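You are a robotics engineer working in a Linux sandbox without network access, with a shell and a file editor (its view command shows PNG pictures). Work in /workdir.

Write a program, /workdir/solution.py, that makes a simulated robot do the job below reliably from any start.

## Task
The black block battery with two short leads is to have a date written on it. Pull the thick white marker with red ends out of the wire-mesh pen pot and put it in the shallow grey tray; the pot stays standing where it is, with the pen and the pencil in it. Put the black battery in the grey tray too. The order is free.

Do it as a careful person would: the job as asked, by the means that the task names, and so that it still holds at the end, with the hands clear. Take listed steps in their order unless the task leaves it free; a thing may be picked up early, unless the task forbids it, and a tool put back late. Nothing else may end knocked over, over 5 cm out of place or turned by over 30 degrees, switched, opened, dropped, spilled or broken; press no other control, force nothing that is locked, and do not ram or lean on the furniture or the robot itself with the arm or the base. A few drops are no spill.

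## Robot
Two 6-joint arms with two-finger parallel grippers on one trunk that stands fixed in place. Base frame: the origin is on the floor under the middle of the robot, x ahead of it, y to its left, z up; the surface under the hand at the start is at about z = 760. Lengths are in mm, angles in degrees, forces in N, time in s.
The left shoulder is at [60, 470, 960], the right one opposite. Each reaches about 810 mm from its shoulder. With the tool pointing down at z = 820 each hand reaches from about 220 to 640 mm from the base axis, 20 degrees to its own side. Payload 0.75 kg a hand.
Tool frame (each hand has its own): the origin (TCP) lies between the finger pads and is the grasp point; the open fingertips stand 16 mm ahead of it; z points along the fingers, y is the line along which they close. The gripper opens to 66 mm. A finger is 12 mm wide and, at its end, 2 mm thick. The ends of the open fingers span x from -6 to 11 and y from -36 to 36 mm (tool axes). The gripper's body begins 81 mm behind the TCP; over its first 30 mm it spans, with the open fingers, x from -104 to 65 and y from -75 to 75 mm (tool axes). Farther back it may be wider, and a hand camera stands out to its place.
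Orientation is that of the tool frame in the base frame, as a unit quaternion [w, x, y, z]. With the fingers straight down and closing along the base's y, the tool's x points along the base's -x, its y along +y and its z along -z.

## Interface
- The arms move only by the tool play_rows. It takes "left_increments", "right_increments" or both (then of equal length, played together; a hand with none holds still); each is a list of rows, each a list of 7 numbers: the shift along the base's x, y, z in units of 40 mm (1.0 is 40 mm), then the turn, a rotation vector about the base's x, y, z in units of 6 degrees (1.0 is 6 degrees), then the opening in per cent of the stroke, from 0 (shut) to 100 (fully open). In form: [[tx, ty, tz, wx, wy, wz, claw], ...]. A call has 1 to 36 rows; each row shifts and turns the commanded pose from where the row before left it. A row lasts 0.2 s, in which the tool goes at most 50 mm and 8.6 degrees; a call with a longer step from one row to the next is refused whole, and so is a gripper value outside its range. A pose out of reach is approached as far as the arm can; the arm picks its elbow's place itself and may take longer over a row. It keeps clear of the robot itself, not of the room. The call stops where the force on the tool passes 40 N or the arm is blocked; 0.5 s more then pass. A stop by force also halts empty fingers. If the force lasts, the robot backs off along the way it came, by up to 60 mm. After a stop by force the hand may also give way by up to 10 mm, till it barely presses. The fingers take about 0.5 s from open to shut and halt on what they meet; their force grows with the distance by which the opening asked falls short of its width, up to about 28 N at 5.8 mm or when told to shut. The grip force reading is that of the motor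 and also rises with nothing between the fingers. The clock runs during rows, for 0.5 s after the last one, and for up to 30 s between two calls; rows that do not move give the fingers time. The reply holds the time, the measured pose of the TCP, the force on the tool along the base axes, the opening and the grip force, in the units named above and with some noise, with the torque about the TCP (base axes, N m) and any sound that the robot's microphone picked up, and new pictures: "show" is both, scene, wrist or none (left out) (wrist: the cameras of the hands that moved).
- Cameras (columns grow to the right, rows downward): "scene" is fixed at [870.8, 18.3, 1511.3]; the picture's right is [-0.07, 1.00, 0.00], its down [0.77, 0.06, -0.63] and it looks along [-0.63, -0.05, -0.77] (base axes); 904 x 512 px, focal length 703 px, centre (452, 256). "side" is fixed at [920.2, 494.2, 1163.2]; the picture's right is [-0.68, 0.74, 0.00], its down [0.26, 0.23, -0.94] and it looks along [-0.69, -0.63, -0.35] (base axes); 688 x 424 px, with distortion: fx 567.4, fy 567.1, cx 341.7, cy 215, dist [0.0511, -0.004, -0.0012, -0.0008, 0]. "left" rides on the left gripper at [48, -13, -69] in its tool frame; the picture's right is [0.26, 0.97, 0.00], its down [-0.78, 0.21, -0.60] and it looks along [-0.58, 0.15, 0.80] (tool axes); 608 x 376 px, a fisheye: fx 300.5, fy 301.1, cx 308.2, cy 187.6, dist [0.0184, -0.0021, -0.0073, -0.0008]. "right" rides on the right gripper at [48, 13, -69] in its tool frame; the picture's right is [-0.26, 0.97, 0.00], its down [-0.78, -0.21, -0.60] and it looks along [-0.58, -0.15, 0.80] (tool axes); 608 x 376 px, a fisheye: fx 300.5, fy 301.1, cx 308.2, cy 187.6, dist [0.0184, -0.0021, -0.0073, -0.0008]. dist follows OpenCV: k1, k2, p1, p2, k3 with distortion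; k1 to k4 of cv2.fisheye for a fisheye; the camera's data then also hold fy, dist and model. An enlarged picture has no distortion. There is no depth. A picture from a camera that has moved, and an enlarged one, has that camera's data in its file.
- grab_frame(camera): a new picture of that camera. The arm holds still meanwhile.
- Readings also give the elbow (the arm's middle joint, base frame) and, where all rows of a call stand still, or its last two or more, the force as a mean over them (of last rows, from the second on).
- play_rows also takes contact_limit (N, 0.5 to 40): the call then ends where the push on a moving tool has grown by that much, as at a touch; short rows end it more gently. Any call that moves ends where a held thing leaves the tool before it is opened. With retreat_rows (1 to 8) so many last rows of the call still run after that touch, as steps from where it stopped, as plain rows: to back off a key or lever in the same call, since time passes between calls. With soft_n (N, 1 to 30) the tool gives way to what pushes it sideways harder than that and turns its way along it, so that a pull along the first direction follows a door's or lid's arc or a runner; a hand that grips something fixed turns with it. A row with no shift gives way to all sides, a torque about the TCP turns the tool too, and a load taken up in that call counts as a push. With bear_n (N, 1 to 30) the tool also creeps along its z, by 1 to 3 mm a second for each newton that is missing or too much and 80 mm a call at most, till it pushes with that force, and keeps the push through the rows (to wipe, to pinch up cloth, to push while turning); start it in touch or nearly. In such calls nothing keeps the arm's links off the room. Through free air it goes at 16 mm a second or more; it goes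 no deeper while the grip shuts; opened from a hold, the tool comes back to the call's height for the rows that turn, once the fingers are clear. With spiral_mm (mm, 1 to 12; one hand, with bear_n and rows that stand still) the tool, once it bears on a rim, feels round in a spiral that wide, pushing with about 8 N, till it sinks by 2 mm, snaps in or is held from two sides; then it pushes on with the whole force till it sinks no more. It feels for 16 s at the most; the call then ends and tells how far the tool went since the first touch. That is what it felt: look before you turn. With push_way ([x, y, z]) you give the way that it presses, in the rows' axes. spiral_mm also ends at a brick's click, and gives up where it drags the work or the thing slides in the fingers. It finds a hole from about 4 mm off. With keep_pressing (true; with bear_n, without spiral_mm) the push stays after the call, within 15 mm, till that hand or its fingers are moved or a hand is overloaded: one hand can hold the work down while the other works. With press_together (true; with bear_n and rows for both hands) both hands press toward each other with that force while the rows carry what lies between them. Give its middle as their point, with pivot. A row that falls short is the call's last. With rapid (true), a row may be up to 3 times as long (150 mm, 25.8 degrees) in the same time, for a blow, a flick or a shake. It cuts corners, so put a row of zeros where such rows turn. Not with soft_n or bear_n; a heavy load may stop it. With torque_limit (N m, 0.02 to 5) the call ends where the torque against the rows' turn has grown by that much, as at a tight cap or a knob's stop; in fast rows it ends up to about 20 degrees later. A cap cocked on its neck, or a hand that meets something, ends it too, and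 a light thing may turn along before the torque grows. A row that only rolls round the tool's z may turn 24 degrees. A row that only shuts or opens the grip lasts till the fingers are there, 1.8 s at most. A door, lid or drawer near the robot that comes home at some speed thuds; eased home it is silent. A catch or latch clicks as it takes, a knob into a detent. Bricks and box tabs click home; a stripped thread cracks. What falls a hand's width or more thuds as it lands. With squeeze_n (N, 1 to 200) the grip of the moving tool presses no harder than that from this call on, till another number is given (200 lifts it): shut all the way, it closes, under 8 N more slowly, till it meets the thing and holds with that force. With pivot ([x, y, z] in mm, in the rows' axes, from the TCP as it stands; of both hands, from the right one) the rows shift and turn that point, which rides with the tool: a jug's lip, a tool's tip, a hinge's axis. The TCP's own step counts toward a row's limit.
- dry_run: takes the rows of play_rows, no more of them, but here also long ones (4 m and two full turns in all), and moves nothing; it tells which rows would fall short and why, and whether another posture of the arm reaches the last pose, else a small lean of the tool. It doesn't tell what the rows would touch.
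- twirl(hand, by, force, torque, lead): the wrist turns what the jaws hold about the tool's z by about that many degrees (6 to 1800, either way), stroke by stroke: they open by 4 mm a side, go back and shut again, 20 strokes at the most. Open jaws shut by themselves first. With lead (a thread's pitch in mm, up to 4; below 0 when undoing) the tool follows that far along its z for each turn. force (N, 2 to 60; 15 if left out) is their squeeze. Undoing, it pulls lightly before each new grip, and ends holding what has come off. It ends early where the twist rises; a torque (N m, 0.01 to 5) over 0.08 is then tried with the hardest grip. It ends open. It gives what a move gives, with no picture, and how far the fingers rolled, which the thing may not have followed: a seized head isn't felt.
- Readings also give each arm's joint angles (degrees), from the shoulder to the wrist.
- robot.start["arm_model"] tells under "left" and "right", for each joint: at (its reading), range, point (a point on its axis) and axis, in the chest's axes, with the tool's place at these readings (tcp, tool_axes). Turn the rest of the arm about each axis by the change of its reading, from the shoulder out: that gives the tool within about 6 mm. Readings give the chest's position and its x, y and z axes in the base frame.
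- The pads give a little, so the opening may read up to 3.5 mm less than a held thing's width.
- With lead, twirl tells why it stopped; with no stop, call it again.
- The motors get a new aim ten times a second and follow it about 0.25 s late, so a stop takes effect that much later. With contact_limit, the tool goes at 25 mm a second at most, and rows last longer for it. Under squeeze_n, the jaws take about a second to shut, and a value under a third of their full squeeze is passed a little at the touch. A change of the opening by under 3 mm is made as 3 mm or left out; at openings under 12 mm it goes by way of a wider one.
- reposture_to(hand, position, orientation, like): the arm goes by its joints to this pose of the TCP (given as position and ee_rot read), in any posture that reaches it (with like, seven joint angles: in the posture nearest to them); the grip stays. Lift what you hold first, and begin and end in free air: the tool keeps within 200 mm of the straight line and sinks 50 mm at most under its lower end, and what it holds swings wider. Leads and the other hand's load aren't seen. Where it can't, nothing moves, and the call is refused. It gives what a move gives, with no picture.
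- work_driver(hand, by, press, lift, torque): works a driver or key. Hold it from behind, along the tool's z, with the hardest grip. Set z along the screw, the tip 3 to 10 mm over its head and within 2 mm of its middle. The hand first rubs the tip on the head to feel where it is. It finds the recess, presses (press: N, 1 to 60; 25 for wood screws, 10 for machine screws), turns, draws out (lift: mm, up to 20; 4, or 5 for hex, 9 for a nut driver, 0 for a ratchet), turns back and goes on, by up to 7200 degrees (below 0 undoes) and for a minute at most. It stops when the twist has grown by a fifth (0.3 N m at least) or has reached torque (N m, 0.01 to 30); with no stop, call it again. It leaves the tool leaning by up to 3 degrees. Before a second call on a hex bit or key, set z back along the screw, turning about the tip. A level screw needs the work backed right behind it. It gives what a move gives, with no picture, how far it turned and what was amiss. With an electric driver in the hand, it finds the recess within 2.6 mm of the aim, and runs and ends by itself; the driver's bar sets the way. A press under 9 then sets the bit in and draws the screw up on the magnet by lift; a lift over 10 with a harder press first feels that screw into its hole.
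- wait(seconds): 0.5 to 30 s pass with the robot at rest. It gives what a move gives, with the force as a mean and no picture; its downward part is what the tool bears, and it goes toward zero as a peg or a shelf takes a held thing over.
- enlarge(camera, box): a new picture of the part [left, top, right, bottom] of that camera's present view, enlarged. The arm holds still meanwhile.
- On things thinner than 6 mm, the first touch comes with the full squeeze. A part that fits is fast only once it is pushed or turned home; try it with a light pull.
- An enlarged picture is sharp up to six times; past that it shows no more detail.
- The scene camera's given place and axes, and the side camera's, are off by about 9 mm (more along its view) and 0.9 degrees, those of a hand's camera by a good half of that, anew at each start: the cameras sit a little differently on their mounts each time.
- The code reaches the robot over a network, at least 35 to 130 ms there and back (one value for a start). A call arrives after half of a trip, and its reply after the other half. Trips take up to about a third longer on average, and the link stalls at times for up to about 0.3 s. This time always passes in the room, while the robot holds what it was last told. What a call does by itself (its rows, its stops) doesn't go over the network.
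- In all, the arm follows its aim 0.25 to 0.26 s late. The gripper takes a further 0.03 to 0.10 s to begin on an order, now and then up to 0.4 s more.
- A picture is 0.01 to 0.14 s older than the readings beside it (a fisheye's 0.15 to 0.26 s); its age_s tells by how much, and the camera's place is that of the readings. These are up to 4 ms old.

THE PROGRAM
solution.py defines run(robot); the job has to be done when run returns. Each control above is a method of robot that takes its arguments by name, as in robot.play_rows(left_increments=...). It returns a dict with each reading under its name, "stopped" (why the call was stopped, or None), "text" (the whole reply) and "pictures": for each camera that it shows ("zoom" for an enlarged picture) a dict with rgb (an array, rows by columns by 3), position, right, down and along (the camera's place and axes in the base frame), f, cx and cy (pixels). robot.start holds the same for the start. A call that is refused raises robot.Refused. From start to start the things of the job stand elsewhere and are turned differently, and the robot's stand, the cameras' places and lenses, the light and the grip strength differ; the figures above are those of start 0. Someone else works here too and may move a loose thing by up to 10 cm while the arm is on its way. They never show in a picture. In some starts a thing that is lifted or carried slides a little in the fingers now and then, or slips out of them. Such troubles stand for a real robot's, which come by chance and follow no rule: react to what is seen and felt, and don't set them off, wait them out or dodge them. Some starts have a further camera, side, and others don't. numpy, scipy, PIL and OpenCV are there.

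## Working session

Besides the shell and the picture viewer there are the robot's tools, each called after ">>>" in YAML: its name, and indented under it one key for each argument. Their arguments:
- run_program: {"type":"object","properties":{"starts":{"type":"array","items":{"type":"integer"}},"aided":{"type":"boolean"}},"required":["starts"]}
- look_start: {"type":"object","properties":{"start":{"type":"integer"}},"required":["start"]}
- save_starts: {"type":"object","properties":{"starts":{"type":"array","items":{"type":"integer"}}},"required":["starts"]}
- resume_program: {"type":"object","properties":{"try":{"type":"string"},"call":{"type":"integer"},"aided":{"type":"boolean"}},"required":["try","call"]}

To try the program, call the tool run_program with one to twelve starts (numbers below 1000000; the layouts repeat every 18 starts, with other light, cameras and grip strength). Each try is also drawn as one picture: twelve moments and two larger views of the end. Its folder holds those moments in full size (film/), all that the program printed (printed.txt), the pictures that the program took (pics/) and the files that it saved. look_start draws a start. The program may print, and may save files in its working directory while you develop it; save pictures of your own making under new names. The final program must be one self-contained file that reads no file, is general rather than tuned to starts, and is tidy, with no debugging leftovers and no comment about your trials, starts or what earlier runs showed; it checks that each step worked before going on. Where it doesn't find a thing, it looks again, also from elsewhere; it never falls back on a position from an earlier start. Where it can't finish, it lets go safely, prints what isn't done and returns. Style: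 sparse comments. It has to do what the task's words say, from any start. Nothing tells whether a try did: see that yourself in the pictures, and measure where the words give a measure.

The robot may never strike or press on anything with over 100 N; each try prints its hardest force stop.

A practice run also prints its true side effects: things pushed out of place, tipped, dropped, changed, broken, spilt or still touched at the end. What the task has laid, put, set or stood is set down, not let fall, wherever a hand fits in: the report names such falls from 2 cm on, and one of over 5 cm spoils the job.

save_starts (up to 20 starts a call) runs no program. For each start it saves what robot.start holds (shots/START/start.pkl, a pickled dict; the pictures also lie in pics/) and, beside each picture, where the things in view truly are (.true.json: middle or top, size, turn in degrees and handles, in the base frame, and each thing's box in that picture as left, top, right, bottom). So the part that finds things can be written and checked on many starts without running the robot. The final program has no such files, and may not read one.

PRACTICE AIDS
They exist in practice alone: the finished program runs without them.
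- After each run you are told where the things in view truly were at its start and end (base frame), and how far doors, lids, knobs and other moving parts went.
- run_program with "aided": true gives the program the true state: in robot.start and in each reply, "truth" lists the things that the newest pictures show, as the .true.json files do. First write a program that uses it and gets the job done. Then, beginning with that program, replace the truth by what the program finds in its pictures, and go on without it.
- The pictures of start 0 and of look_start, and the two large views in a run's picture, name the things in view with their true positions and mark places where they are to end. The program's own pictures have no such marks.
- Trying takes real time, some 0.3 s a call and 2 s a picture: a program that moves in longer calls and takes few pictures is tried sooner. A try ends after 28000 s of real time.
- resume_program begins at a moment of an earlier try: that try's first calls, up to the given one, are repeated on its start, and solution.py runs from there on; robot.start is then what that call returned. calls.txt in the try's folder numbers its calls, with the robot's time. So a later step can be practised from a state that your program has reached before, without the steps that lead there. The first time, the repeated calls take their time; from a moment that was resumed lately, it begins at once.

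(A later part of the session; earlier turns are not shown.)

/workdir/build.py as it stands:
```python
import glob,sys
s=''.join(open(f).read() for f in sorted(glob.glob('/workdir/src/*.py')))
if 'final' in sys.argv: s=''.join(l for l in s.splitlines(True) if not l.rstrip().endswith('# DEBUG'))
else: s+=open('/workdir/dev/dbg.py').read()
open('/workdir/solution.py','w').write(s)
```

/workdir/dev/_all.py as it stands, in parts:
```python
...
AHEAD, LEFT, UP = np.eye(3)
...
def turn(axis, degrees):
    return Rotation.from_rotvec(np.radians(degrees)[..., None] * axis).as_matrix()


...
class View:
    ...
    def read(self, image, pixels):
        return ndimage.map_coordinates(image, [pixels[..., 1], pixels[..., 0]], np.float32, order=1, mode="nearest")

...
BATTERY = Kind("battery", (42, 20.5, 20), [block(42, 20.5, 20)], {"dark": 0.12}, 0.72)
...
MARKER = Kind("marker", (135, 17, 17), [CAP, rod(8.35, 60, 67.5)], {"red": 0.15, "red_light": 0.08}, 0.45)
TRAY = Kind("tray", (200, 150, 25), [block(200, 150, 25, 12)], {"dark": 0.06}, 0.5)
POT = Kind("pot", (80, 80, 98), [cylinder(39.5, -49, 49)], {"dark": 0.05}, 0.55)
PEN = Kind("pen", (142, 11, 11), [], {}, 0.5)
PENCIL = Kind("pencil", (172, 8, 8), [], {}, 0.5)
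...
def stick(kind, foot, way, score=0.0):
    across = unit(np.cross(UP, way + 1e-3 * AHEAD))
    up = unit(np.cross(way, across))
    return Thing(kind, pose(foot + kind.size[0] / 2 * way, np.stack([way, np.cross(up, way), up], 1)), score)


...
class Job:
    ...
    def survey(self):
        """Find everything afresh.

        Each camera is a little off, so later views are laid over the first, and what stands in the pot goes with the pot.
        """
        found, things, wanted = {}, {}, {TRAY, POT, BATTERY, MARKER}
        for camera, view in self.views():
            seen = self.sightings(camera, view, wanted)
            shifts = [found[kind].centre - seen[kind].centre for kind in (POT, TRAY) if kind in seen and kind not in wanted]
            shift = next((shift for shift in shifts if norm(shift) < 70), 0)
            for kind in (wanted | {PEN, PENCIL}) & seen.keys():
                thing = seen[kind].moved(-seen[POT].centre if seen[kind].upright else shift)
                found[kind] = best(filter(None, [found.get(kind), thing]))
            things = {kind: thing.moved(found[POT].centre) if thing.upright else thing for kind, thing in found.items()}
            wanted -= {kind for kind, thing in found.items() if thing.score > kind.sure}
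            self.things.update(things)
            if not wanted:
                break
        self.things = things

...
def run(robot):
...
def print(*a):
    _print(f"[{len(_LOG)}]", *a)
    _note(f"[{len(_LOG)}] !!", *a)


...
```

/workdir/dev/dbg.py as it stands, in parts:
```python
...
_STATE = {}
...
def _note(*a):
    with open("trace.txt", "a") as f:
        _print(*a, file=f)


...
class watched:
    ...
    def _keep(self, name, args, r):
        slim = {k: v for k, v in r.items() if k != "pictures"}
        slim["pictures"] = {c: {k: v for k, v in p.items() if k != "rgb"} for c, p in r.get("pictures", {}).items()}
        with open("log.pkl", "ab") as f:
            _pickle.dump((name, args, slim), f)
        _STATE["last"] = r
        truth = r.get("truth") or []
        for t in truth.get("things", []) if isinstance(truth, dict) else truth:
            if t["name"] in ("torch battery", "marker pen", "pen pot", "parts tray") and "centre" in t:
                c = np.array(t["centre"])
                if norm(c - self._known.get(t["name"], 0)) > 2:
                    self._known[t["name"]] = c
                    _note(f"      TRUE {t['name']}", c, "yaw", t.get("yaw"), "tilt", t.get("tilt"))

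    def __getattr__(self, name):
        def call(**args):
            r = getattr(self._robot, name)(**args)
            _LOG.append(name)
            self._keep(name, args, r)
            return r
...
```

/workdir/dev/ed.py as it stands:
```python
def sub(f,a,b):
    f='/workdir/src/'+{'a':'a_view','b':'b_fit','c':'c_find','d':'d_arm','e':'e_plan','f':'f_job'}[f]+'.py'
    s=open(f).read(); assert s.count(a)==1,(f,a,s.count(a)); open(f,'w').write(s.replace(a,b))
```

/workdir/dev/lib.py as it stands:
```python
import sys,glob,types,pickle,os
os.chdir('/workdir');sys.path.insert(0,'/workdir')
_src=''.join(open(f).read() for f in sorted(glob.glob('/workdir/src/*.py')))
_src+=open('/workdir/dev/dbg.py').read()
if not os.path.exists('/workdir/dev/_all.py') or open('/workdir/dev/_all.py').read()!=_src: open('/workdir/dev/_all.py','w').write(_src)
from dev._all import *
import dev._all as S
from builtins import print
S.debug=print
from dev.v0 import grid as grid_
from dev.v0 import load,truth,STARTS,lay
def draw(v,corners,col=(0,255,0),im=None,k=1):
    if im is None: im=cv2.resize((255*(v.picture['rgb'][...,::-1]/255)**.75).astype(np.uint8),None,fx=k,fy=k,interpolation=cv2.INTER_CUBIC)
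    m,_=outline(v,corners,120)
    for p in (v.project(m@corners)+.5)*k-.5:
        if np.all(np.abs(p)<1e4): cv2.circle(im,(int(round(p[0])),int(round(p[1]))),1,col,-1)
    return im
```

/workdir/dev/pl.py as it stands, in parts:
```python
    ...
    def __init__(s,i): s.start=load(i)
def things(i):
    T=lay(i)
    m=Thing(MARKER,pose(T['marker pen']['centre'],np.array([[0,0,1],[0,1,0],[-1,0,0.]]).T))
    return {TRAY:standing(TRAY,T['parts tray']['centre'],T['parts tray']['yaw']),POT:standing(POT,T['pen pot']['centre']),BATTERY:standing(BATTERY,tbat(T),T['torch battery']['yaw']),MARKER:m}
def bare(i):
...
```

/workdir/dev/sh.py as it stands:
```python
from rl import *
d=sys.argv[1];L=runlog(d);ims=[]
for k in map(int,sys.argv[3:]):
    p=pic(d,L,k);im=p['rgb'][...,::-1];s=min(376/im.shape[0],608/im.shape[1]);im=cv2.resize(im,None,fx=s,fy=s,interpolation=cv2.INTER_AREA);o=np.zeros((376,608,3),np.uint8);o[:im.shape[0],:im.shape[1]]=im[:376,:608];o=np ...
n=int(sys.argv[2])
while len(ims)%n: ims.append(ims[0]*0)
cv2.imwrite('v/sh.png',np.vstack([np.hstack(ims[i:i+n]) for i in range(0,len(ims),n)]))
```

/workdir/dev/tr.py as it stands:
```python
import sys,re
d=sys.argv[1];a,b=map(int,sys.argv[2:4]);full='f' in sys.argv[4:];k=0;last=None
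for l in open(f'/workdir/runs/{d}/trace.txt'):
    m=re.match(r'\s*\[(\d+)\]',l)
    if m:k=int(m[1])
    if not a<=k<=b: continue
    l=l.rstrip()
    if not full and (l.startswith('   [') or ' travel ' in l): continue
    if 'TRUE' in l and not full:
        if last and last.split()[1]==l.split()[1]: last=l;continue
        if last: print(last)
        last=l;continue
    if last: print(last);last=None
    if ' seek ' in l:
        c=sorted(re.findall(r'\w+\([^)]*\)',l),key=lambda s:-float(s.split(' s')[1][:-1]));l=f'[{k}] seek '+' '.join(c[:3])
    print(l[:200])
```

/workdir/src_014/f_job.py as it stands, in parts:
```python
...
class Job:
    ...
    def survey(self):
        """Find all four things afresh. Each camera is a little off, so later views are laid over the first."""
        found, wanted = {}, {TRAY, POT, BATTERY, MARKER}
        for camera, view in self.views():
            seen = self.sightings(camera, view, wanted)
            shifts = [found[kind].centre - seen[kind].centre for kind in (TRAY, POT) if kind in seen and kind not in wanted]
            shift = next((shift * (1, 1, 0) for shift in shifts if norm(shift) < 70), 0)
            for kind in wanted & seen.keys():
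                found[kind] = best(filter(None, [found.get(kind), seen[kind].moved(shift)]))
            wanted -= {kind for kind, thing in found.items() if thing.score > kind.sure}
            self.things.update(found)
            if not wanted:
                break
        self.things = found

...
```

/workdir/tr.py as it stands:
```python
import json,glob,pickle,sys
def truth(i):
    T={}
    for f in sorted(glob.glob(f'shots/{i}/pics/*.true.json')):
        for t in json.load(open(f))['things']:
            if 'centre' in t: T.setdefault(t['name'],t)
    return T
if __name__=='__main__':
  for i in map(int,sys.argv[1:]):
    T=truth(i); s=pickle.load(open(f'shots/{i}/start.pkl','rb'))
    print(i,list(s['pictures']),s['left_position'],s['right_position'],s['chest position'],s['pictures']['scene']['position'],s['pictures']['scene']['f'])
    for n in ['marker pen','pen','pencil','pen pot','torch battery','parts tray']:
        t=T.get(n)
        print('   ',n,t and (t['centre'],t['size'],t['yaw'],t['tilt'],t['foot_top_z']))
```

```bash
cd /workdir/dev && cat > e_.py <<'EOF'
from ed import sub
sub('f','{}, {}, {TRAY, POT, BATTERY, MARKER}','{}, {}, {TRAY, POT, BATTERY, MARKER, PEN, PENCIL}')
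sub('f','(wanted | {PEN, PENCIL}) & seen.keys()','wanted & seen.keys()')
sub('f','''            if not wanted:
                break
        self.things = things''','''            if wanted <= {PEN, PENCIL}:
                break
        self.things = things''')
s=open('pl.py').read()
s=s.replace("MARKER:m}","MARKER:m,**{k:pen(k,T[k.name]) for k in (PEN,PENCIL)}}").replace("def things(i):","def pen(k,t):\n    ax=turn(UP,t['yaw'])@np.array([np.cos(np.radians(t['tilt'])),0,np.sin(np.radians(t['tilt']))]);return stick(k,t['centre']-ax*k.size[0]/2,ax)\ndef things(i):")
open('pl.py','w').write(s)
EOF
python e_.py; OMP_NUM_THREADS=1 python pl.py $(seq 0 17) | grep -B1 "marker gaps\|^---" | grep -v "^--$\|battery" | cut -c1-200
```

```text
--- 0
plan left cost 25 38 tray [470. -29. 884.] z [ 0.32 -0.87 -0.37] y [0.94 0.34 0.  ]
      marker gaps [192.  71. 115.  27.  26.   8.] sl 31.0 ->  marker(442,144,776 yaw180 el4 s0.00) in 29.0 sl 48.0 gaps [ 69.  16. 104.  20. 161. 169.] 1.6s
--- 1
plan left cost 25 38 tray [520.  21. 884.] z [ 0.32 -0.87 -0.37] y [0.94 0.34 0.  ]
      marker gaps [237.  61. 134.  27.  26.   8.] sl 43.0 ->  marker(475,213,776 yaw-105 el4 s0.00) in 29.0 sl 53.0 gaps [192.  16.  29.  19.  76.  97.] 2.3s
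--- 2
plan left cost 26 36 tray [470. -30. 884.] z [ 0.32 -0.87 -0.37] y [0.94 0.34 0.  ]
      marker gaps [192.  61.  82.  26.  25.   8.] sl 32.0 ->  marker(412,117,776 yaw83 el4 s0.00) in 29.0 sl 61.0 gaps [161.  16.  74.  28. 123. 129.] 1.0s
--- 3
plan left cost 25 39 tray [470. -29. 884.] z [ 0.32 -0.87 -0.37] y [0.94 0.34 0.  ]
      marker gaps [192.  61. 110.  27.  26.   8.] sl 31.0 ->  marker(392,183,776 yaw-30 el4 s0.00) in 29.0 sl 33.0 gaps [155.  16.  78.  19. 143. 132.] 2.5s
--- 4
plan left cost 28 69 tray [421. -78. 884.] z [ 0.16 -0.91 -0.37] y [0.98 0.17 0.  ]
      marker gaps [159.  75. 123.  32.  22.   8.] sl 38.0 ->  marker(399,178,775 yaw-22 el4 s0.00) in 15.0 sl 28.0 gaps [159.  11. 133.   8. 196. 181.] 4.4s
--- 5
plan left cost 39 52 tray [421. -78. 887.] z [ 0.17 -0.97 -0.17] y [0.98 0.17 0.  ]
      marker gaps [152.  48.  96.  33.  22.   9.] sl 21.0 ->  marker(328,62,775 yaw165 el4 s0.00) in 28.0 sl 45.0 gaps [ 22.  19.  99.  18. 151. 149.] 4.7s
--- 6
plan left cost 31 47 tray [471.  21. 884.] z [ 0.17 -0.95 -0.28] y [0.98 0.17 0.  ]
      marker gaps [202.  58.  96.  31.  21.   7.] sl 36.0 ->  marker(407,228,775 yaw128 el4 s0.00) in 29.0 sl 24.0 gaps [ 93.  19. 131.  18. 184. 181.] 3.5s
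--- 7
plan left cost 26 41 tray [470.  70. 884.] z [ 0.32 -0.87 -0.37] y [0.94 0.34 0.  ]
      marker gaps [192.  62.  65.  26.  25.   8.] sl 32.0 ->  marker(436,225,776 yaw-8 el4 s0.00) in 29.0 sl 31.0 gaps [190.  15.  51.  18. 116. 100.] 3.0s
--- 8
plan left cost 32 59 tray [471. -78. 879.] z [ 0.16 -0.93 -0.34] y [-0.98 -0.17  0.  ]
      marker gaps [202.  24.  55.  31.  21.   8.] sl 45.0 ->  marker(410,184,775 yaw142 el4 s0.00) in 29.0 sl 18.0 gaps [101.  17. 196.   8. 250. 244.] 3.8s
--- 9
plan left cost 25 40 tray [495. 666. 884.] z [ 0.87 -0.32 -0.37] y [0.34 0.94 0.  ]
      marker gaps [169.  76. 116.  24.  28.   8.] sl 32.0 ->  marker(248,754,776 yaw-75 el4 s0.00) in 28.0 sl 30.0 gaps [ 46.  15. 121.  18. 180. 188.] 2.8s
--- 10
plan left cost 25 38 tray [520.  21. 884.] z [ 0.32 -0.87 -0.37] y [0.94 0.34 0.  ]
      marker gaps [237.  61.  78.  27.  26.   8.] sl 43.0 ->  marker(429,217,776 yaw53 el4 s0.00) in 29.0 sl 94.0 gaps [203.  16. 160.  19. 207. 216.] 2.2s
--- 11
plan left cost 27 39 tray [421.  21. 881.] z [ 0.3  -0.83 -0.47] y [0.94 0.34 0.  ]
      marker gaps [150.  68.  76.  27.  25.   6.] sl 29.0 ->  marker(377,176,776 yaw-15 el4 s0.00) in 29.0 sl 34.0 gaps [136.  16.  42.  20. 103.  87.] 2.7s
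--- 12
plan left cost 27 42 tray [470.  22. 879.] z [ 0.32 -0.88 -0.34] y [-0.94 -0.34  0.  ]
      marker gaps [189.  35.  35.  26.  25.   7.] sl 26.0 ->  marker(435,193,776 yaw98 el4 s0.00) in 26.0 sl 49.0 gaps [164.  16.  89.  17. 142. 139.] 3.0s
--- 13
plan left cost 31 52 tray [421. -28. 884.] z [ 0.17 -0.95 -0.28] y [0.98 0.17 0.  ]
      marker gaps [154.  53.  73.  32.  22.   7.] sl 29.0 ->  marker(316,129,775 yaw105 el4 s0.00) in 30.0 sl 29.0 gaps [ 38.  16. 101.  10. 149. 156.] 3.6s
--- 14
plan left cost 35 59 tray [421. -77. 879.] z [ 0.16 -0.93 -0.34] y [-0.98 -0.17  0.  ]
      marker gaps [155.  20.  35.  32.  22.   7.] sl 36.0 ->  marker(428,150,775 yaw135 el4 s0.00) in 29.0 sl 27.0 gaps [128.  17. 162.   7. 214. 204.] 3.5s
--- 15
plan left cost 32 59 tray [421. -77. 879.] z [ 0.16 -0.93 -0.34] y [-0.98 -0.17  0.  ]
      marker gaps [155.  24.  48.  32.  22.   7.] sl 36.0 ->  marker(408,194,775 yaw142 el4 s0.00) in 26.0 sl 17.0 gaps [100.  15. 208.  12. 261. 252.] 3.9s
--- 16
plan left cost 26 40 tray [520.  20. 884.] z [ 0.32 -0.87 -0.37] y [0.94 0.34 0.  ]
      marker gaps [237.  75. 100.  26.  25.   8.] sl 43.0 ->  marker(388,219,776 yaw-128 el4 s0.00) in 29.0 sl 77.0 gaps [ 67.  16. 121.  18. 172. 188.] 2.5s
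--- 17
plan left cost 26 43 tray [470. -30. 884.] z [ 0.32 -0.87 -0.37] y [0.94 0.34 0.  ]
      marker gaps [192.  61.  84.  26.  25.   8.] sl 32.0 ->  marker(454,153,776 yaw75 el4 s0.00) in 26.0 sl 78.0 gaps [211.  14.  98.  18. 150. 148.] 3.0s
```

```bash
cd /workdir && grep -c "TRUE pen pot" runs/01[4567]*/trace.txt | grep -v ":1$"; python - <<'EOF'
s=open('dev/dbg.py').read()
s=s.replace('''            r = getattr(self._robot, name)(**args)
''','''            if _MODE == "slip" and name == "play_rows":
                args = _inject(args)
            r = getattr(self._robot, name)(**args)
''')
s+='''

def _inject(args):
    key = [k for k in args if k.endswith("increments")][0]
    side, rows, last = key.split("_")[0], args[key], _STATE["read"]
    if _STATE.get("slipped") or not (rows[0][6] == 0 and 12 < last[side + "_gripper_width"] < 18):
        return args
    _STATE["n"] = _STATE.get("n", 0) + 1
    mode = _STATE["seed"] % 4
    z = last[side + "_position"][2]
    _STATE.setdefault("z0", z)
    if (mode == 0 and z > _STATE["z0"] + 15) or (mode == 1 and z > _STATE["z0"] + 55) or (mode >= 2 and len(rows) > 9):
        cut = 1 if mode < 2 else len(rows) * mode // 5
        _STATE["slipped"] = True
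        _note("INJECT", mode, z)
        return {key: rows[:cut] + [[0] * 6 + [45]] * 3 + [[0] * 7] * 4}
    return args
'''
s=s.replace('''        _STATE["last"] = r
''','''        _STATE["last"] = r
        if "left_gripper_width" in r:
            _STATE["read"] = r
        _STATE.setdefault("seed", int(r["pictures"]["scene"]["position"][0] * 10) if name == "start" else 0)
''')
open('dev/dbg.py','w').write(s)
b=open('build.py').read().replace("else: s+=open('/workdir/dev/dbg.py').read()","else: s+=open('/workdir/dev/dbg.py').read()+f'\\n_MODE = {sys.argv[-1]!r}\\n'")
open('build.py','w').write(b)
EOF
python build.py slip; tail -3 solution.py
```

```text
runs/016_start208/trace.txt:2
runs/017_start211/trace.txt:2
    return args

_MODE = 'slip'
```

>>> run_program:
  starts: [212,213,214,215,216,217,218,219]
  aided: true

```text
start 212: the program ran to its end; ended at 230 s after 109 calls; force stops 0; side effects: pot of pens pencil2 was pushed out of place; picture: runs/018_start212/film.png
truly, at the start (base frame, mm): marker pen middle [422.0, -83.0, 831.0], turned 17.0 degrees; parts tray top [410.0, 135.0, 764.0], turned -50.0 degrees; torch battery middle [390.0, -196.0, 770.0], turned -157.0 degrees; pen middle [419.0, -128.0, 835.0], turned 92.0 degrees; pencil middle [448.0, -116.0, 849.0], turned 151.0 degrees; parts tray middle [410.0, 135.0, 772.0], turned -50.0 degrees; pen pot middle [420.0, -100.0, 809.0], turned -90.0 degrees; torch tail cap middle [570.0, 220.0, 844.0], turned -90.0 degrees; pocket torch switch middle [555.0, 220.0, 802.0], slid to -0.0 (shut 0.0, open 6.0); treble knob middle [549.0, 52.0, 771.0], turned to 50.0 degrees (shut -135.0, open 135.0); pocket torch middle [570.0, 220.0, 798.0], turned -90.0 degrees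; bass knob middle [554.0, 33.0, 771.0], turned to -0.0 degrees (shut -135.0, open 135.0); volume knob middle [558.0, 14.0, 771.0], turned to 70.0 degrees (shut 0.0, open 270.0); amplifier middle [607.0, 45.0, 770.0], turned 102.0 degrees; phone middle [601.0, -64.0, 764.0], turned -78.0 degrees; amplifier power plug middle [663.0, 81.0, 770.0], turned 102.0 degrees
truly, at the end (base frame, mm): marker pen middle [428.0, 151.0, 774.0], turned -45.0 degrees; parts tray top [403.0, 139.0, 764.0], turned -50.0 degrees; torch battery middle [412.0, 81.0, 774.0], turned -140.0 degrees; sponge middle [370.0, 600.0, 776.0]; rechargeable cell middle [555.0, 560.0, 771.0], turned -95.0 degrees; rechargeable cell middle [555.0, 492.0, 771.0], turned -91.0 degrees; cell tray middle [585.0, 525.0, 767.0], turned -90.0 degrees; cell tester sliding contact middle [590.0, 395.0, 790.0], slid to 0.0 (shut 0.0, open 12.0); rechargeable cell middle [611.0, 560.0, 771.0], turned -87.0 degrees; rechargeable cell middle [611.0, 492.0, 771.0], turned -83.0 degrees; cell tester middle [610.0, 355.0, 776.0], turned -90.0 degrees; torch tail cap middle [570.0, 220.0, 844.0], turned -90.0 degrees
truly, parts that move: pocket torch switch slides from 0 (shut) to 6 (open) mm: -0 at the start, -0 to -0 on the way, -0 at the end; treble knob turns from -135 (shut) to 135 (open) degrees: 50 at the start, 50 to 50 on the way, 50 at the end; bass knob turns from -135 (shut) to 135 (open) degrees: -0 at the start, -0 to -0 on the way, -0 at the end; volume knob turns from 0 (shut) to 270 (open) degrees: 70 at the start, 70 to 70 on the way, 70 at the end; cell tester sliding contact slides from 0 (shut) to 12 (open) mm: 0 at the start, 0 to 0 on the way, 0 at the end; red clip jaw turns from 0 (shut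) to 14 (open) degrees: -0 at the start, -0 to -0 on the way, -0 at the end; phone power button slides from 0 (shut) to 0 (open) mm: -0 at the start, -0 to -0 on the way, -0 at the end
[51] Trying again: the marker has slipped out of the fingers
[109] Both lie in the tray.

start 213: the program ran to its end; ended at 197 s after 99 calls; force stops 0; side effects: none; picture: runs/018_start213/film.png
truly, at the start (base frame, mm): marker pen middle [422.0, -83.0, 831.0], turned 17.0 degrees; parts tray top [390.0, 178.0, 764.0], turned -49.0 degrees; torch battery middle [329.0, -169.0, 770.0], turned 105.0 degrees; pencil middle [448.0, -116.0, 849.0], turned 151.0 degrees; pen middle [419.0, -128.0, 835.0], turned 92.0 degrees; parts tray middle [390.0, 178.0, 772.0], turned -49.0 degrees; torch tail cap middle [570.0, 220.0, 844.0], turned -90.0 degrees; pen pot middle [420.0, -100.0, 809.0], turned -90.0 degrees; pocket torch switch middle [555.0, 220.0, 802.0], slid to -0.0 (shut 0.0, open 6.0); pocket torch middle [570.0, 220.0, 798.0], turned -90.0 degrees; treble knob middle [549.0, 52.0, 771.0], turned to 50.0 degrees (shut -135.0, open 135.0); bass knob middle [554.0, 33.0, 771.0], turned to -0.0 degrees (shut -135.0, open 135.0); volume knob middle [558.0, 14.0, 771.0], turned to 70.0 degrees (shut 0.0, open 270.0); amplifier middle [607.0, 45.0, 770.0], turned 102.0 degrees; cell tester sliding contact middle [590.0, 395.0, 790.0], slid to 0.0 (shut 0.0, open 12.0); cell tester middle [610.0, 355.0, 776.0], turned -90.0 degrees
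truly, at the end (base frame, mm): marker pen middle [411.0, 191.0, 774.0], turned -38.0 degrees; parts tray top [387.0, 177.0, 764.0], turned -49.0 degrees; torch battery middle [385.0, 154.0, 774.0], turned 48.0 degrees; sponge middle [370.0, 600.0, 776.0]; block battery middle [505.0, -579.0, 768.0], turned 82.0 degrees; stylus middle [520.0, -401.0, 764.0], turned 75.0 degrees; rechargeable cell middle [555.0, 560.0, 771.0], turned -95.0 degrees; rechargeable cell middle [555.0, 492.0, 771.0], turned -91.0 degrees; cell tray middle [585.0, 525.0, 767.0], turned -90.0 degrees; cell tester sliding contact middle [590.0, 395.0, 790.0], slid to 0.0 (shut 0.0, open 12.0); circuit board middle [605.0, -495.0, 767.0], turned -84.0 degrees; red probe middle [562.0, -616.0, 765.0], turned 90.0 degrees; rechargeable cell middle [611.0, 560.0, 771.0], turned -87.0 degrees; rechargeable cell middle [611.0, 492.0, 771.0], turned -83.0 degrees; pen middle [419.0, -128.0, 835.0], turned 92.0 degrees; pencil middle [448.0, -116.0, 849.0], turned 151.0 degrees
truly, parts that move: pocket torch switch slides from 0 (shut) to 6 (open) mm: -0 at the start, -0 to -0 on the way, -0 at the end; treble knob turns from -135 (shut) to 135 (open) degrees: 50 at the start, 50 to 50 on the way, 50 at the end; bass knob turns from -135 (shut) to 135 (open) degrees: -0 at the start, -0 to -0 on the way, -0 at the end; volume knob turns from 0 (shut) to 270 (open) degrees: 70 at the start, 70 to 70 on the way, 70 at the end; cell tester sliding contact slides from 0 (shut) to 12 (open) mm: 0 at the start, 0 to 0 on the way, 0 at the end; red clip jaw turns from 0 (shut) to 14 (open) degrees: -0 at the start, -0 to -0 on the way, -0 at the end; phone power button slides from 0 (shut) to 0 (open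) mm: -0 at the start, -0 to -0 on the way, -0 at the end
[10] Trying again: the battery is not before the fingers
[57] Trying again: the marker has slipped out of the fingers
[99] Both lie in the tray.

start 214: the program ran to its end; ended at 224 s after 120 calls; force stops 0; side effects: none; picture: runs/018_start214/film.png
truly, at the start (base frame, mm): marker pen middle [522.0, 16.0, 831.0], turned 17.0 degrees; parts tray top [406.0, 203.0, 764.0], turned -132.0 degrees; torch battery middle [411.0, -168.0, 770.0], turned -174.0 degrees; parts tray middle [406.0, 203.0, 772.0], turned -132.0 degrees; pen middle [519.0, -28.0, 835.0], turned 92.0 degrees; pencil middle [548.0, -16.0, 849.0], turned 151.0 degrees; pen pot middle [520.0, 0.0, 809.0], turned -90.0 degrees; treble knob middle [649.0, 152.0, 771.0], turned to 50.0 degrees (shut -135.0, open 135.0); bass knob middle [654.0, 133.0, 771.0], turned to -0.0 degrees (shut -135.0, open 135.0); volume knob middle [658.0, 114.0, 771.0], turned to 70.0 degrees (shut 0.0, open 270.0); torch tail cap middle [670.0, 320.0, 844.0], turned -90.0 degrees; pocket torch switch middle [655.0, 320.0, 802.0], slid to -0.0 (shut 0.0, open 6.0); pocket torch middle [670.0, 320.0, 798.0], turned -90.0 degrees; amplifier middle [707.0, 145.0, 770.0], turned 102.0 degrees; phone middle [701.0, 36.0, 764.0], turned -78.0 degrees; stylus middle [620.0, -301.0, 764.0], turned 75.0 degrees
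truly, at the end (base frame, mm): marker pen middle [420.0, 192.0, 774.0], turned -130.0 degrees; parts tray top [406.0, 201.0, 764.0], turned -132.0 degrees; torch battery middle [367.0, 201.0, 774.0], turned 137.0 degrees; sponge middle [470.0, 700.0, 776.0]; block battery middle [605.0, -479.0, 768.0], turned 82.0 degrees; stylus middle [620.0, -301.0, 764.0], turned 75.0 degrees
truly, parts that move: treble knob turns from -135 (shut) to 135 (open) degrees: 50 at the start, 50 to 50 on the way, 50 at the end; bass knob turns from -135 (shut) to 135 (open) degrees: -0 at the start, -0 to -0 on the way, -0 at the end; volume knob turns from 0 (shut) to 270 (open) degrees: 70 at the start, 70 to 70 on the way, 70 at the end; pocket torch switch slides from 0 (shut) to 6 (open) mm: -0 at the start, -0 to -0 on the way, -0 at the end; red clip jaw turns from 0 (shut) to 14 (open) degrees: -0 at the start, -0 to -0 on the way, -0 at the end
[73] Trying again: the marker has slipped out of the fingers
[105] Trying again: the marker did not come to rest where it should
[120] Both lie in the tray.

start 215: the program ran to its end; ended at 185 s after 91 calls; force stops 0; side effects: none; picture: runs/018_start215/film.png
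truly, at the start (base frame, mm): marker pen middle [472.0, -34.0, 831.0], turned 17.0 degrees; parts tray top [432.0, 163.0, 764.0], turned -115.0 degrees; torch battery middle [387.0, -124.0, 770.0], turned -73.0 degrees; pen middle [469.0, -78.0, 835.0], turned 92.0 degrees; pencil middle [498.0, -66.0, 849.0], turned 151.0 degrees; pen pot middle [470.0, -50.0, 809.0], turned -90.0 degrees; parts tray middle [432.0, 163.0, 772.0], turned -115.0 degrees; stylus middle [570.0, -351.0, 764.0], turned 75.0 degrees; torch reflector middle [661.0, -207.0, 777.0], turned -58.0 degrees; volume knob middle [608.0, 64.0, 771.0], turned to 70.0 degrees (shut 0.0, open 270.0); treble knob middle [599.0, 102.0, 771.0], turned to 50.0 degrees (shut -135.0, open 135.0); bass knob middle [604.0, 83.0, 771.0], turned to -0.0 degrees (shut -135.0, open 135.0); phone middle [651.0, -14.0, 764.0], turned -78.0 degrees; torch tail cap middle [620.0, 270.0, 844.0], turned -90.0 degrees; red clip jaw middle [680.0, -129.0, 767.0], turned to -0.0 degrees (shut 0.0, open 14.0)
truly, at the end (base frame, mm): marker pen middle [413.0, 164.0, 774.0], turned -113.0 degrees; parts tray top [430.0, 163.0, 764.0], turned -115.0 degrees; torch battery middle [468.0, 148.0, 774.0], turned -97.0 degrees; sponge middle [420.0, 650.0, 776.0]; block battery middle [555.0, -529.0, 768.0], turned 82.0 degrees; glass fuse middle [556.0, -610.0, 763.0], turned -75.0 degrees; red probe middle [612.0, -566.0, 765.0], turned 90.0 degrees; stylus middle [570.0, -351.0, 764.0], turned 75.0 degrees
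truly, parts that move: volume knob turns from 0 (shut) to 270 (open) degrees: 70 at the start, 70 to 70 on the way, 70 at the end; treble knob turns from -135 (shut) to 135 (open) degrees: 50 at the start, 50 to 50 on the way, 50 at the end; bass knob turns from -135 (shut) to 135 (open) degrees: -0 at the start, -0 to -0 on the way, -0 at the end; red clip jaw turns from 0 (shut) to 14 (open) degrees: -0 at the start, -0 to -0 on the way, -0 at the end; pocket torch switch slides from 0 (shut) to 6 (open) mm: -0 at the start, -0 to -0 on the way, -0 at the end
[49] Trying again: the marker has slipped out of the fingers
[91] Both lie in the tray.

start 216: the program ran to its end; ended at 563 s after 249 calls; force stops 0; side effects: pot of pens marker4 was dropped, not set down; marker pen was let fall 15 cm into its place; picture: runs/018_start216/film.png
truly, at the start (base frame, mm): marker pen middle [472.0, -34.0, 831.0], turned 17.0 degrees; parts tray top [439.0, 168.0, 764.0], turned 7.0 degrees; torch battery middle [502.0, -193.0, 770.0], turned -14.0 degrees; pen middle [469.0, -78.0, 835.0], turned 92.0 degrees; pencil middle [498.0, -66.0, 849.0], turned 151.0 degrees; pen pot middle [470.0, -50.0, 809.0], turned -90.0 degrees; parts tray middle [439.0, 168.0, 772.0], turned 7.0 degrees; torch reflector middle [661.0, -207.0, 777.0], turned -58.0 degrees; phone middle [651.0, -14.0, 764.0], turned -78.0 degrees; volume knob middle [608.0, 64.0, 771.0], turned to 70.0 degrees (shut 0.0, open 270.0); red clip jaw middle [680.0, -129.0, 767.0], turned to -0.0 degrees (shut 0.0, open 14.0); red clip middle [679.0, -129.0, 764.0], turned 164.0 degrees; bass knob middle [604.0, 83.0, 771.0], turned to -0.0 degrees (shut -135.0, open 135.0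); black lamp wire middle [689.0, -187.0, 782.0]; stylus middle [570.0, -351.0, 764.0], turned 75.0 degrees; treble knob middle [599.0, 102.0, 771.0], turned to 50.0 degrees (shut -135.0, open 135.0)
truly, at the end (base frame, mm): marker pen middle [326.0, 386.0, 768.0], turned 50.0 degrees; parts tray top [439.0, 168.0, 764.0], turned 7.0 degrees; torch battery middle [447.0, 139.0, 774.0], turned -88.0 degrees; stylus middle [570.0, -351.0, 764.0], turned 75.0 degrees; sponge middle [420.0, 650.0, 776.0]; block battery middle [555.0, -529.0, 768.0], turned 82.0 degrees; pen middle [469.0, -78.0, 835.0], turned 92.0 degrees; glass fuse middle [556.0, -610.0, 763.0], turned -75.0 degrees; pencil middle [498.0, -66.0, 849.0], turned 151.0 degrees; circuit board middle [655.0, -445.0, 767.0], turned -84.0 degrees; red probe middle [612.0, -566.0, 765.0], turned 90.0 degrees
truly, parts that move: volume knob turns from 0 (shut) to 270 (open) degrees: 70 at the start, 70 to 70 on the way, 70 at the end; red clip jaw turns from 0 (shut) to 14 (open) degrees: -0 at the start, -0 to -0 on the way, -0 at the end; bass knob turns from -135 (shut) to 135 (open) degrees: -0 at the start, -0 to -0 on the way, -0 at the end; treble knob turns from -135 (shut) to 135 (open) degrees: 50 at the start, 50 to 50 on the way, 50 at the end; cell tester sliding contact slides from 0 (shut) to 12 (open) mm: 0 at the start, 0 to 0 on the way, 0 at the end; torch slide switch slides from 0 (shut) to 4 (open) mm: 0 at the start, 0 to 0 on the way, 0 at the end; pocket torch switch slides from 0 (shut) to 6 (open) mm: -0 at the start, -0 to -0 on the way, -0 at the end
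[12] Trying again: the battery is not before the fingers
[87] Trying again: the marker has slipped out of the fingers
[97] Trying again: the marker is not where it was seen
[104] Trying again: the marker is not where it was seen
[112] Trying again: the marker is not where it was seen
[121] Trying again: the marker is not where it was seen
[155] Trying again: the marker is not before the fingers
[191] Trying again: the marker is not before the fingers
[221] Trying again: the marker is not where it was seen
[248] Trying again: the marker is not where it was seen
[249] Not done: the tray does not hold the marker.

start 217: the program ran to its end; ended at 278 s after 132 calls; force stops 0; side effects: none; picture: runs/018_start217/film.png
truly, at the start (base frame, mm): marker pen middle [522.0, 16.0, 831.0], turned 17.0 degrees; parts tray top [451.0, 217.0, 764.0], turned -99.0 degrees; torch battery middle [449.0, -176.0, 770.0], turned 107.0 degrees; pen middle [519.0, -28.0, 835.0], turned 92.0 degrees; pencil middle [548.0, -16.0, 849.0], turned 151.0 degrees; pen pot middle [520.0, 0.0, 809.0], turned -90.0 degrees; parts tray middle [451.0, 217.0, 772.0], turned -99.0 degrees; stylus middle [620.0, -301.0, 764.0], turned 75.0 degrees
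truly, at the end (base frame, mm): marker pen middle [444.0, 223.0, 780.0], turned 121.0 degrees; parts tray top [454.0, 220.0, 764.0], turned -100.0 degrees; torch battery middle [427.0, 211.0, 774.0], turned -14.0 degrees; stylus middle [620.0, -301.0, 764.0], turned 75.0 degrees; pen middle [519.0, -28.0, 835.0], turned 92.0 degrees; block battery middle [605.0, -479.0, 768.0], turned 82.0 degrees
truly, parts that move: red clip jaw turns from 0 (shut) to 14 (open) degrees: -0 at the start, -0 to -0 on the way, -0 at the end; volume knob turns from 0 (shut) to 270 (open) degrees: 70 at the start, 70 to 70 on the way, 70 at the end; bass knob turns from -135 (shut) to 135 (open) degrees: -0 at the start, -0 to -0 on the way, -0 at the end; treble knob turns from -135 (shut) to 135 (open) degrees: 50 at the start, 50 to 50 on the way, 50 at the end; pocket torch switch slides from 0 (shut) to 6 (open) mm: -0 at the start, -0 to -0 on the way, -0 at the end; cell tester sliding contact slides from 0 (shut) to 12 (open) mm: 0 at the start, 0 to 0 on the way, 0 at the end
[78] Trying again: the marker has slipped out of the fingers
[132] Both lie in the tray.

start 218: the program ran to its end; ended at 490 s after 263 calls; force stops 0; side effects: none; picture: runs/018_start218/film.png
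truly, at the start (base frame, mm): marker pen middle [472.0, -34.0, 831.0], turned 17.0 degrees; parts tray top [389.0, 122.0, 764.0], turned -102.0 degrees; torch battery middle [385.0, -205.0, 770.0], turned 159.0 degrees; pen middle [469.0, -78.0, 835.0], turned 92.0 degrees; pencil middle [498.0, -66.0, 849.0], turned 151.0 degrees; parts tray middle [389.0, 122.0, 772.0], turned -102.0 degrees; pen pot middle [470.0, -50.0, 809.0], turned -90.0 degrees; stylus middle [570.0, -351.0, 764.0], turned 75.0 degrees; torch tail cap middle [620.0, 270.0, 844.0], turned -90.0 degrees; treble knob middle [599.0, 102.0, 771.0], turned to 50.0 degrees (shut -135.0, open 135.0); bass knob middle [604.0, 83.0, 771.0], turned to -0.0 degrees (shut -135.0, open 135.0); pocket torch switch middle [605.0, 270.0, 802.0], slid to -0.0 (shut 0.0, open 6.0); torch reflector middle [661.0, -207.0, 777.0], turned -58.0 degrees; volume knob middle [608.0, 64.0, 771.0], turned to 70.0 degrees (shut 0.0, open 270.0); pocket torch middle [620.0, 270.0, 798.0], turned -90.0 degrees; red clip jaw middle [680.0, -129.0, 767.0], turned to -0.0 degrees (shut 0.0, open 14.0)
truly, at the end (base frame, mm): marker pen middle [401.0, 116.0, 772.0], turned 104.0 degrees; parts tray top [388.0, 120.0, 764.0], turned -102.0 degrees; torch battery middle [348.0, 92.0, 774.0], turned 86.0 degrees; sponge middle [420.0, 650.0, 776.0]; stylus middle [570.0, -351.0, 764.0], turned 75.0 degrees; block battery middle [555.0, -529.0, 768.0], turned 82.0 degrees; rechargeable cell middle [605.0, 542.0, 771.0], turned -91.0 degrees; torch tail cap middle [620.0, 270.0, 844.0], turned -90.0 degrees; cell tester sliding contact middle [640.0, 445.0, 790.0], slid to 0.0 (shut 0.0, open 12.0); pen middle [470.0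, -79.0, 835.0], turned 101.0 degrees; rechargeable cell middle [605.0, 610.0, 771.0], turned -95.0 degrees; pocket torch switch middle [605.0, 270.0, 802.0], slid to -0.0 (shut 0.0, open 6.0); pencil middle [497.0, -67.0, 849.0], turned 150.0 degrees; cell tray middle [635.0, 575.0, 767.0], turned -90.0 degrees; cell tester middle [660.0, 405.0, 776.0], turned -90.0 degrees; circuit board middle [655.0, -445.0, 767.0], turned -84.0 degrees
truly, parts that move: treble knob turns from -135 (shut) to 135 (open) degrees: 50 at the start, 50 to 50 on the way, 50 at the end; bass knob turns from -135 (shut) to 135 (open) degrees: -0 at the start, -0 to -0 on the way, -0 at the end; pocket torch switch slides from 0 (shut) to 6 (open) mm: -0 at the start, -0 to -0 on the way, -0 at the end; volume knob turns from 0 (shut) to 270 (open) degrees: 70 at the start, 70 to 70 on the way, 70 at the end; red clip jaw turns from 0 (shut) to 14 (open) degrees: -0 at the start, -0 to -0 on the way, -0 at the end; cell tester sliding contact slides from 0 (shut) to 12 (open) mm: 0 at the start, 0 to 0 on the way, 0 at the end; small black clip jaw turns from 0 (shut) to 14 (open) degrees: -0 at the start, -0 to -0 on the way, -0 at the end
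[51] Trying again: the marker has slipped out of the fingers
[68] Trying again: the marker is not before the fingers
[102] Trying again: the marker is not before the fingers
[120] Trying again: the marker is not before the fingers
[137] Trying again: the marker is not before the fingers
[171] Trying again: the marker is not before the fingers
[204] Trying again: the marker is not before the fingers
[263] Both lie in the tray.

start 219: the program ran to its end; ended at 238 s after 118 calls; force stops 0; side effects: none; picture: runs/018_start219/film.png
truly, at the start (base frame, mm): marker pen middle [472.0, -34.0, 831.0], turned 17.0 degrees; parts tray top [383.0, 161.0, 764.0], turned -23.0 degrees; torch battery middle [482.0, -218.0, 770.0], turned 14.0 degrees; pen middle [469.0, -78.0, 835.0], turned 92.0 degrees; parts tray middle [383.0, 161.0, 772.0], turned -23.0 degrees; pencil middle [498.0, -66.0, 849.0], turned 151.0 degrees; pen pot middle [470.0, -50.0, 809.0], turned -90.0 degrees; torch tail cap middle [620.0, 270.0, 844.0], turned -90.0 degrees; pocket torch switch middle [605.0, 270.0, 802.0], slid to -0.0 (shut 0.0, open 6.0); treble knob middle [599.0, 102.0, 771.0], turned to 50.0 degrees (shut -135.0, open 135.0); bass knob middle [604.0, 83.0, 771.0], turned to -0.0 degrees (shut -135.0, open 135.0); volume knob middle [608.0, 64.0, 771.0], turned to 70.0 degrees (shut 0.0, open 270.0); pocket torch middle [620.0, 270.0, 798.0], turned -90.0 degrees
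truly, at the end (base frame, mm): marker pen middle [400.0, 173.0, 774.0], turned 136.0 degrees; parts tray top [381.0, 162.0, 764.0], turned -24.0 degrees; torch battery middle [355.0, 154.0, 774.0], turned 68.0 degrees; stylus middle [570.0, -351.0, 764.0], turned 75.0 degrees; block battery middle [555.0, -529.0, 768.0], turned 82.0 degrees; pen middle [469.0, -78.0, 835.0], turned 92.0 degrees; pencil middle [498.0, -66.0, 849.0], turned 151.0 degrees; glass fuse middle [556.0, -610.0, 763.0], turned -75.0 degrees; torch tail cap middle [620.0, 270.0, 844.0], turned -90.0 degrees
truly, parts that move: pocket torch switch slides from 0 (shut) to 6 (open) mm: -0 at the start, -0 to -0 on the way, -0 at the end; treble knob turns from -135 (shut) to 135 (open) degrees: 50 at the start, 50 to 50 on the way, 50 at the end; bass knob turns from -135 (shut) to 135 (open) degrees: -0 at the start, -0 to -0 on the way, -0 at the end; volume knob turns from 0 (shut) to 270 (open) degrees: 70 at the start, 70 to 70 on the way, 70 at the end; cell tester sliding contact slides from 0 (shut) to 12 (open) mm: 0 at the start, 0 to 0 on the way, 0 at the end; red clip jaw turns from 0 (shut) to 14 (open) degrees: -0 at the start, -0 to -0 on the way, -0 at the end; torch slide switch slides from 0 (shut) to 4 (open) mm: 0 at the start, 0 to 0 on the way, 0 at the end
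[76] Trying again: the marker has slipped out of the fingers
[86] Trying again: the marker is not where it was seen
[118] Both lie in the tray.
```

```bash
cd /workdir && cat > dev/tq.py <<'EOF'
import sys,re,subprocess
o=subprocess.run(['python','/workdir/dev/tr.py',*sys.argv[1:4]],capture_output=True,text=True).stdout
for l in o.splitlines():
    if ' mount ' in l: continue
    if ' seen ' in l: l=' '.join([re.match(r'\[\d+\] seen \w+',l)[0]]+[x for x in re.findall(r'\w+\([^)]*\)',l) if re.match(sys.argv[4] if len(sys.argv)>4 else 'marker',x)])
    print(re.sub(r' +',' ',l)[:170])
EOF
sed -i 's/print(l\[:200\])/print(l[:400])/' dev/tr.py; python dev/tq.py 018_start216 80 200
```

```text
[80] width 15.6
 TRUE marker pen [477. -36. 953.] yaw -7.0 tilt 91
INJECT 3 998.9
 TRUE marker pen [326. 386. 768.] yaw 50.0 tilt 162
[87] !! Trying again: the marker has slipped out of the fingers
[95] seen scene marker(313,397,763 yaw-133 el-3 s0.93)
[95] plan left cost 0 45 tray [315. 399. 773.] z [ 0. 0. -1.] y [-0.73 0.68 0. ]
[97] seek marker(309,442,770 yaw154 el-0 s0.00) marker(544,556,768 yaw-178 el1 s0.00)
[97] !! Trying again: the marker is not where it was seen
[102] seen scene marker(313,398,763 yaw-133 el-3 s0.93)
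[102] plan left cost 0 44 tray [315. 399. 773.] z [ 0. 0. -1.] y [-0.73 0.68 0. ]
[104] seek marker(334,393,763 yaw-129 el1 s0.00) marker(559,559,771 yaw-177 el-0 s0.00)
[104] !! Trying again: the marker is not where it was seen
[109] seen scene marker(313,398,763 yaw-133 el-3 s0.70)
[109] plan left cost 0 48 tray [311. 396. 773.] z [ 0. 0. -1.] y [ 0.73 -0.68 0. ]
[112] seek marker(326,385,775 yaw-131 el8 s0.00)
[112] !! Trying again: the marker is not where it was seen
[118] seen scene marker(313,398,763 yaw-133 el-3 s0.52)
[118] plan left cost 0 48 tray [311. 396. 773.] z [ 0. 0. -1.] y [ 0.73 -0.68 0. ]
[121] seek marker(326,385,775 yaw-131 el8 s0.00) marker(708,-187,769 yaw-89 el-1 s0.00)
[121] !! Trying again: the marker is not where it was seen
[127] seen scene marker(313,398,763 yaw-133 el-3 s0.39)
[129] seen side
[131] seen None
[133] seen None
[135] seen None
[137] seen None
[140] seen None
[142] seen None
[144] seen None
[146] seen None
[146] plan left cost 7 53 relay [312. 396. 776.] z [ 0.28 0.3 -0.91] y [-0.73 0.68 0. ]
[149] seek marker(329,391,765 yaw-129 el-1 s0.60) marker(545,561,767 yaw-170 el-0 s0.00)
[149] plan left cost 7 52 relay [328. 390. 783.] z [ 0.26 0.32 -0.91] y [-0.78 0.63 0. ]
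[153] track marker(332,396,769 yaw-129 el-1 s0.33) [ 2.9 4.1 -1.2] [-0.1 0. 0.3]
[153] miss [-3.7 -0. 42.3]
[155] track marker(332,395,772 yaw-129 el-1 s0.26) [ 0.1 -0.8 2.7] [-0.1 0.2 -0. ]
[155] !! Trying again: the marker is not before the fingers
[163] seen scene marker(313,397,763 yaw-133 el-3 s0.39)
[165] seen side
[167] seen None
[169] seen None
[171] seen None
[173] seen None
[176] seen None
[178] seen None
[180] seen None
[182] seen None
[182] plan left cost 7 53 relay [312. 396. 776.] z [ 0.28 0.3 -0.91] y [-0.73 0.68 0. ]
[185] seek marker(329,392,771 yaw-129 el-1 s0.70)
[185] plan left cost 7 52 relay [328. 391. 783.] z [ 0.26 0.32 -0.91] y [-0.78 0.63 0. ]
[189] track marker(332,395,768 yaw-129 el-1 s0.33) [ 2.9 3.2 -1.3] [-0.2 0.1 0.3]
[189] miss [-3. 0.6 43.1]
[191] track marker(332,395,772 yaw-129 el-1 s0.26) [ 0.1 -0.3 2.5] [ 0.1 0. -0.2]
[191] !! Trying again: the marker is not before the fingers
[199] seen scene marker(313,398,763 yaw-133 el-3 s0.39)
```

```bash
cd /workdir/dev && python sh.py 018_start216 3 97 104 112 149 153 155
```

```text
(no output)
```

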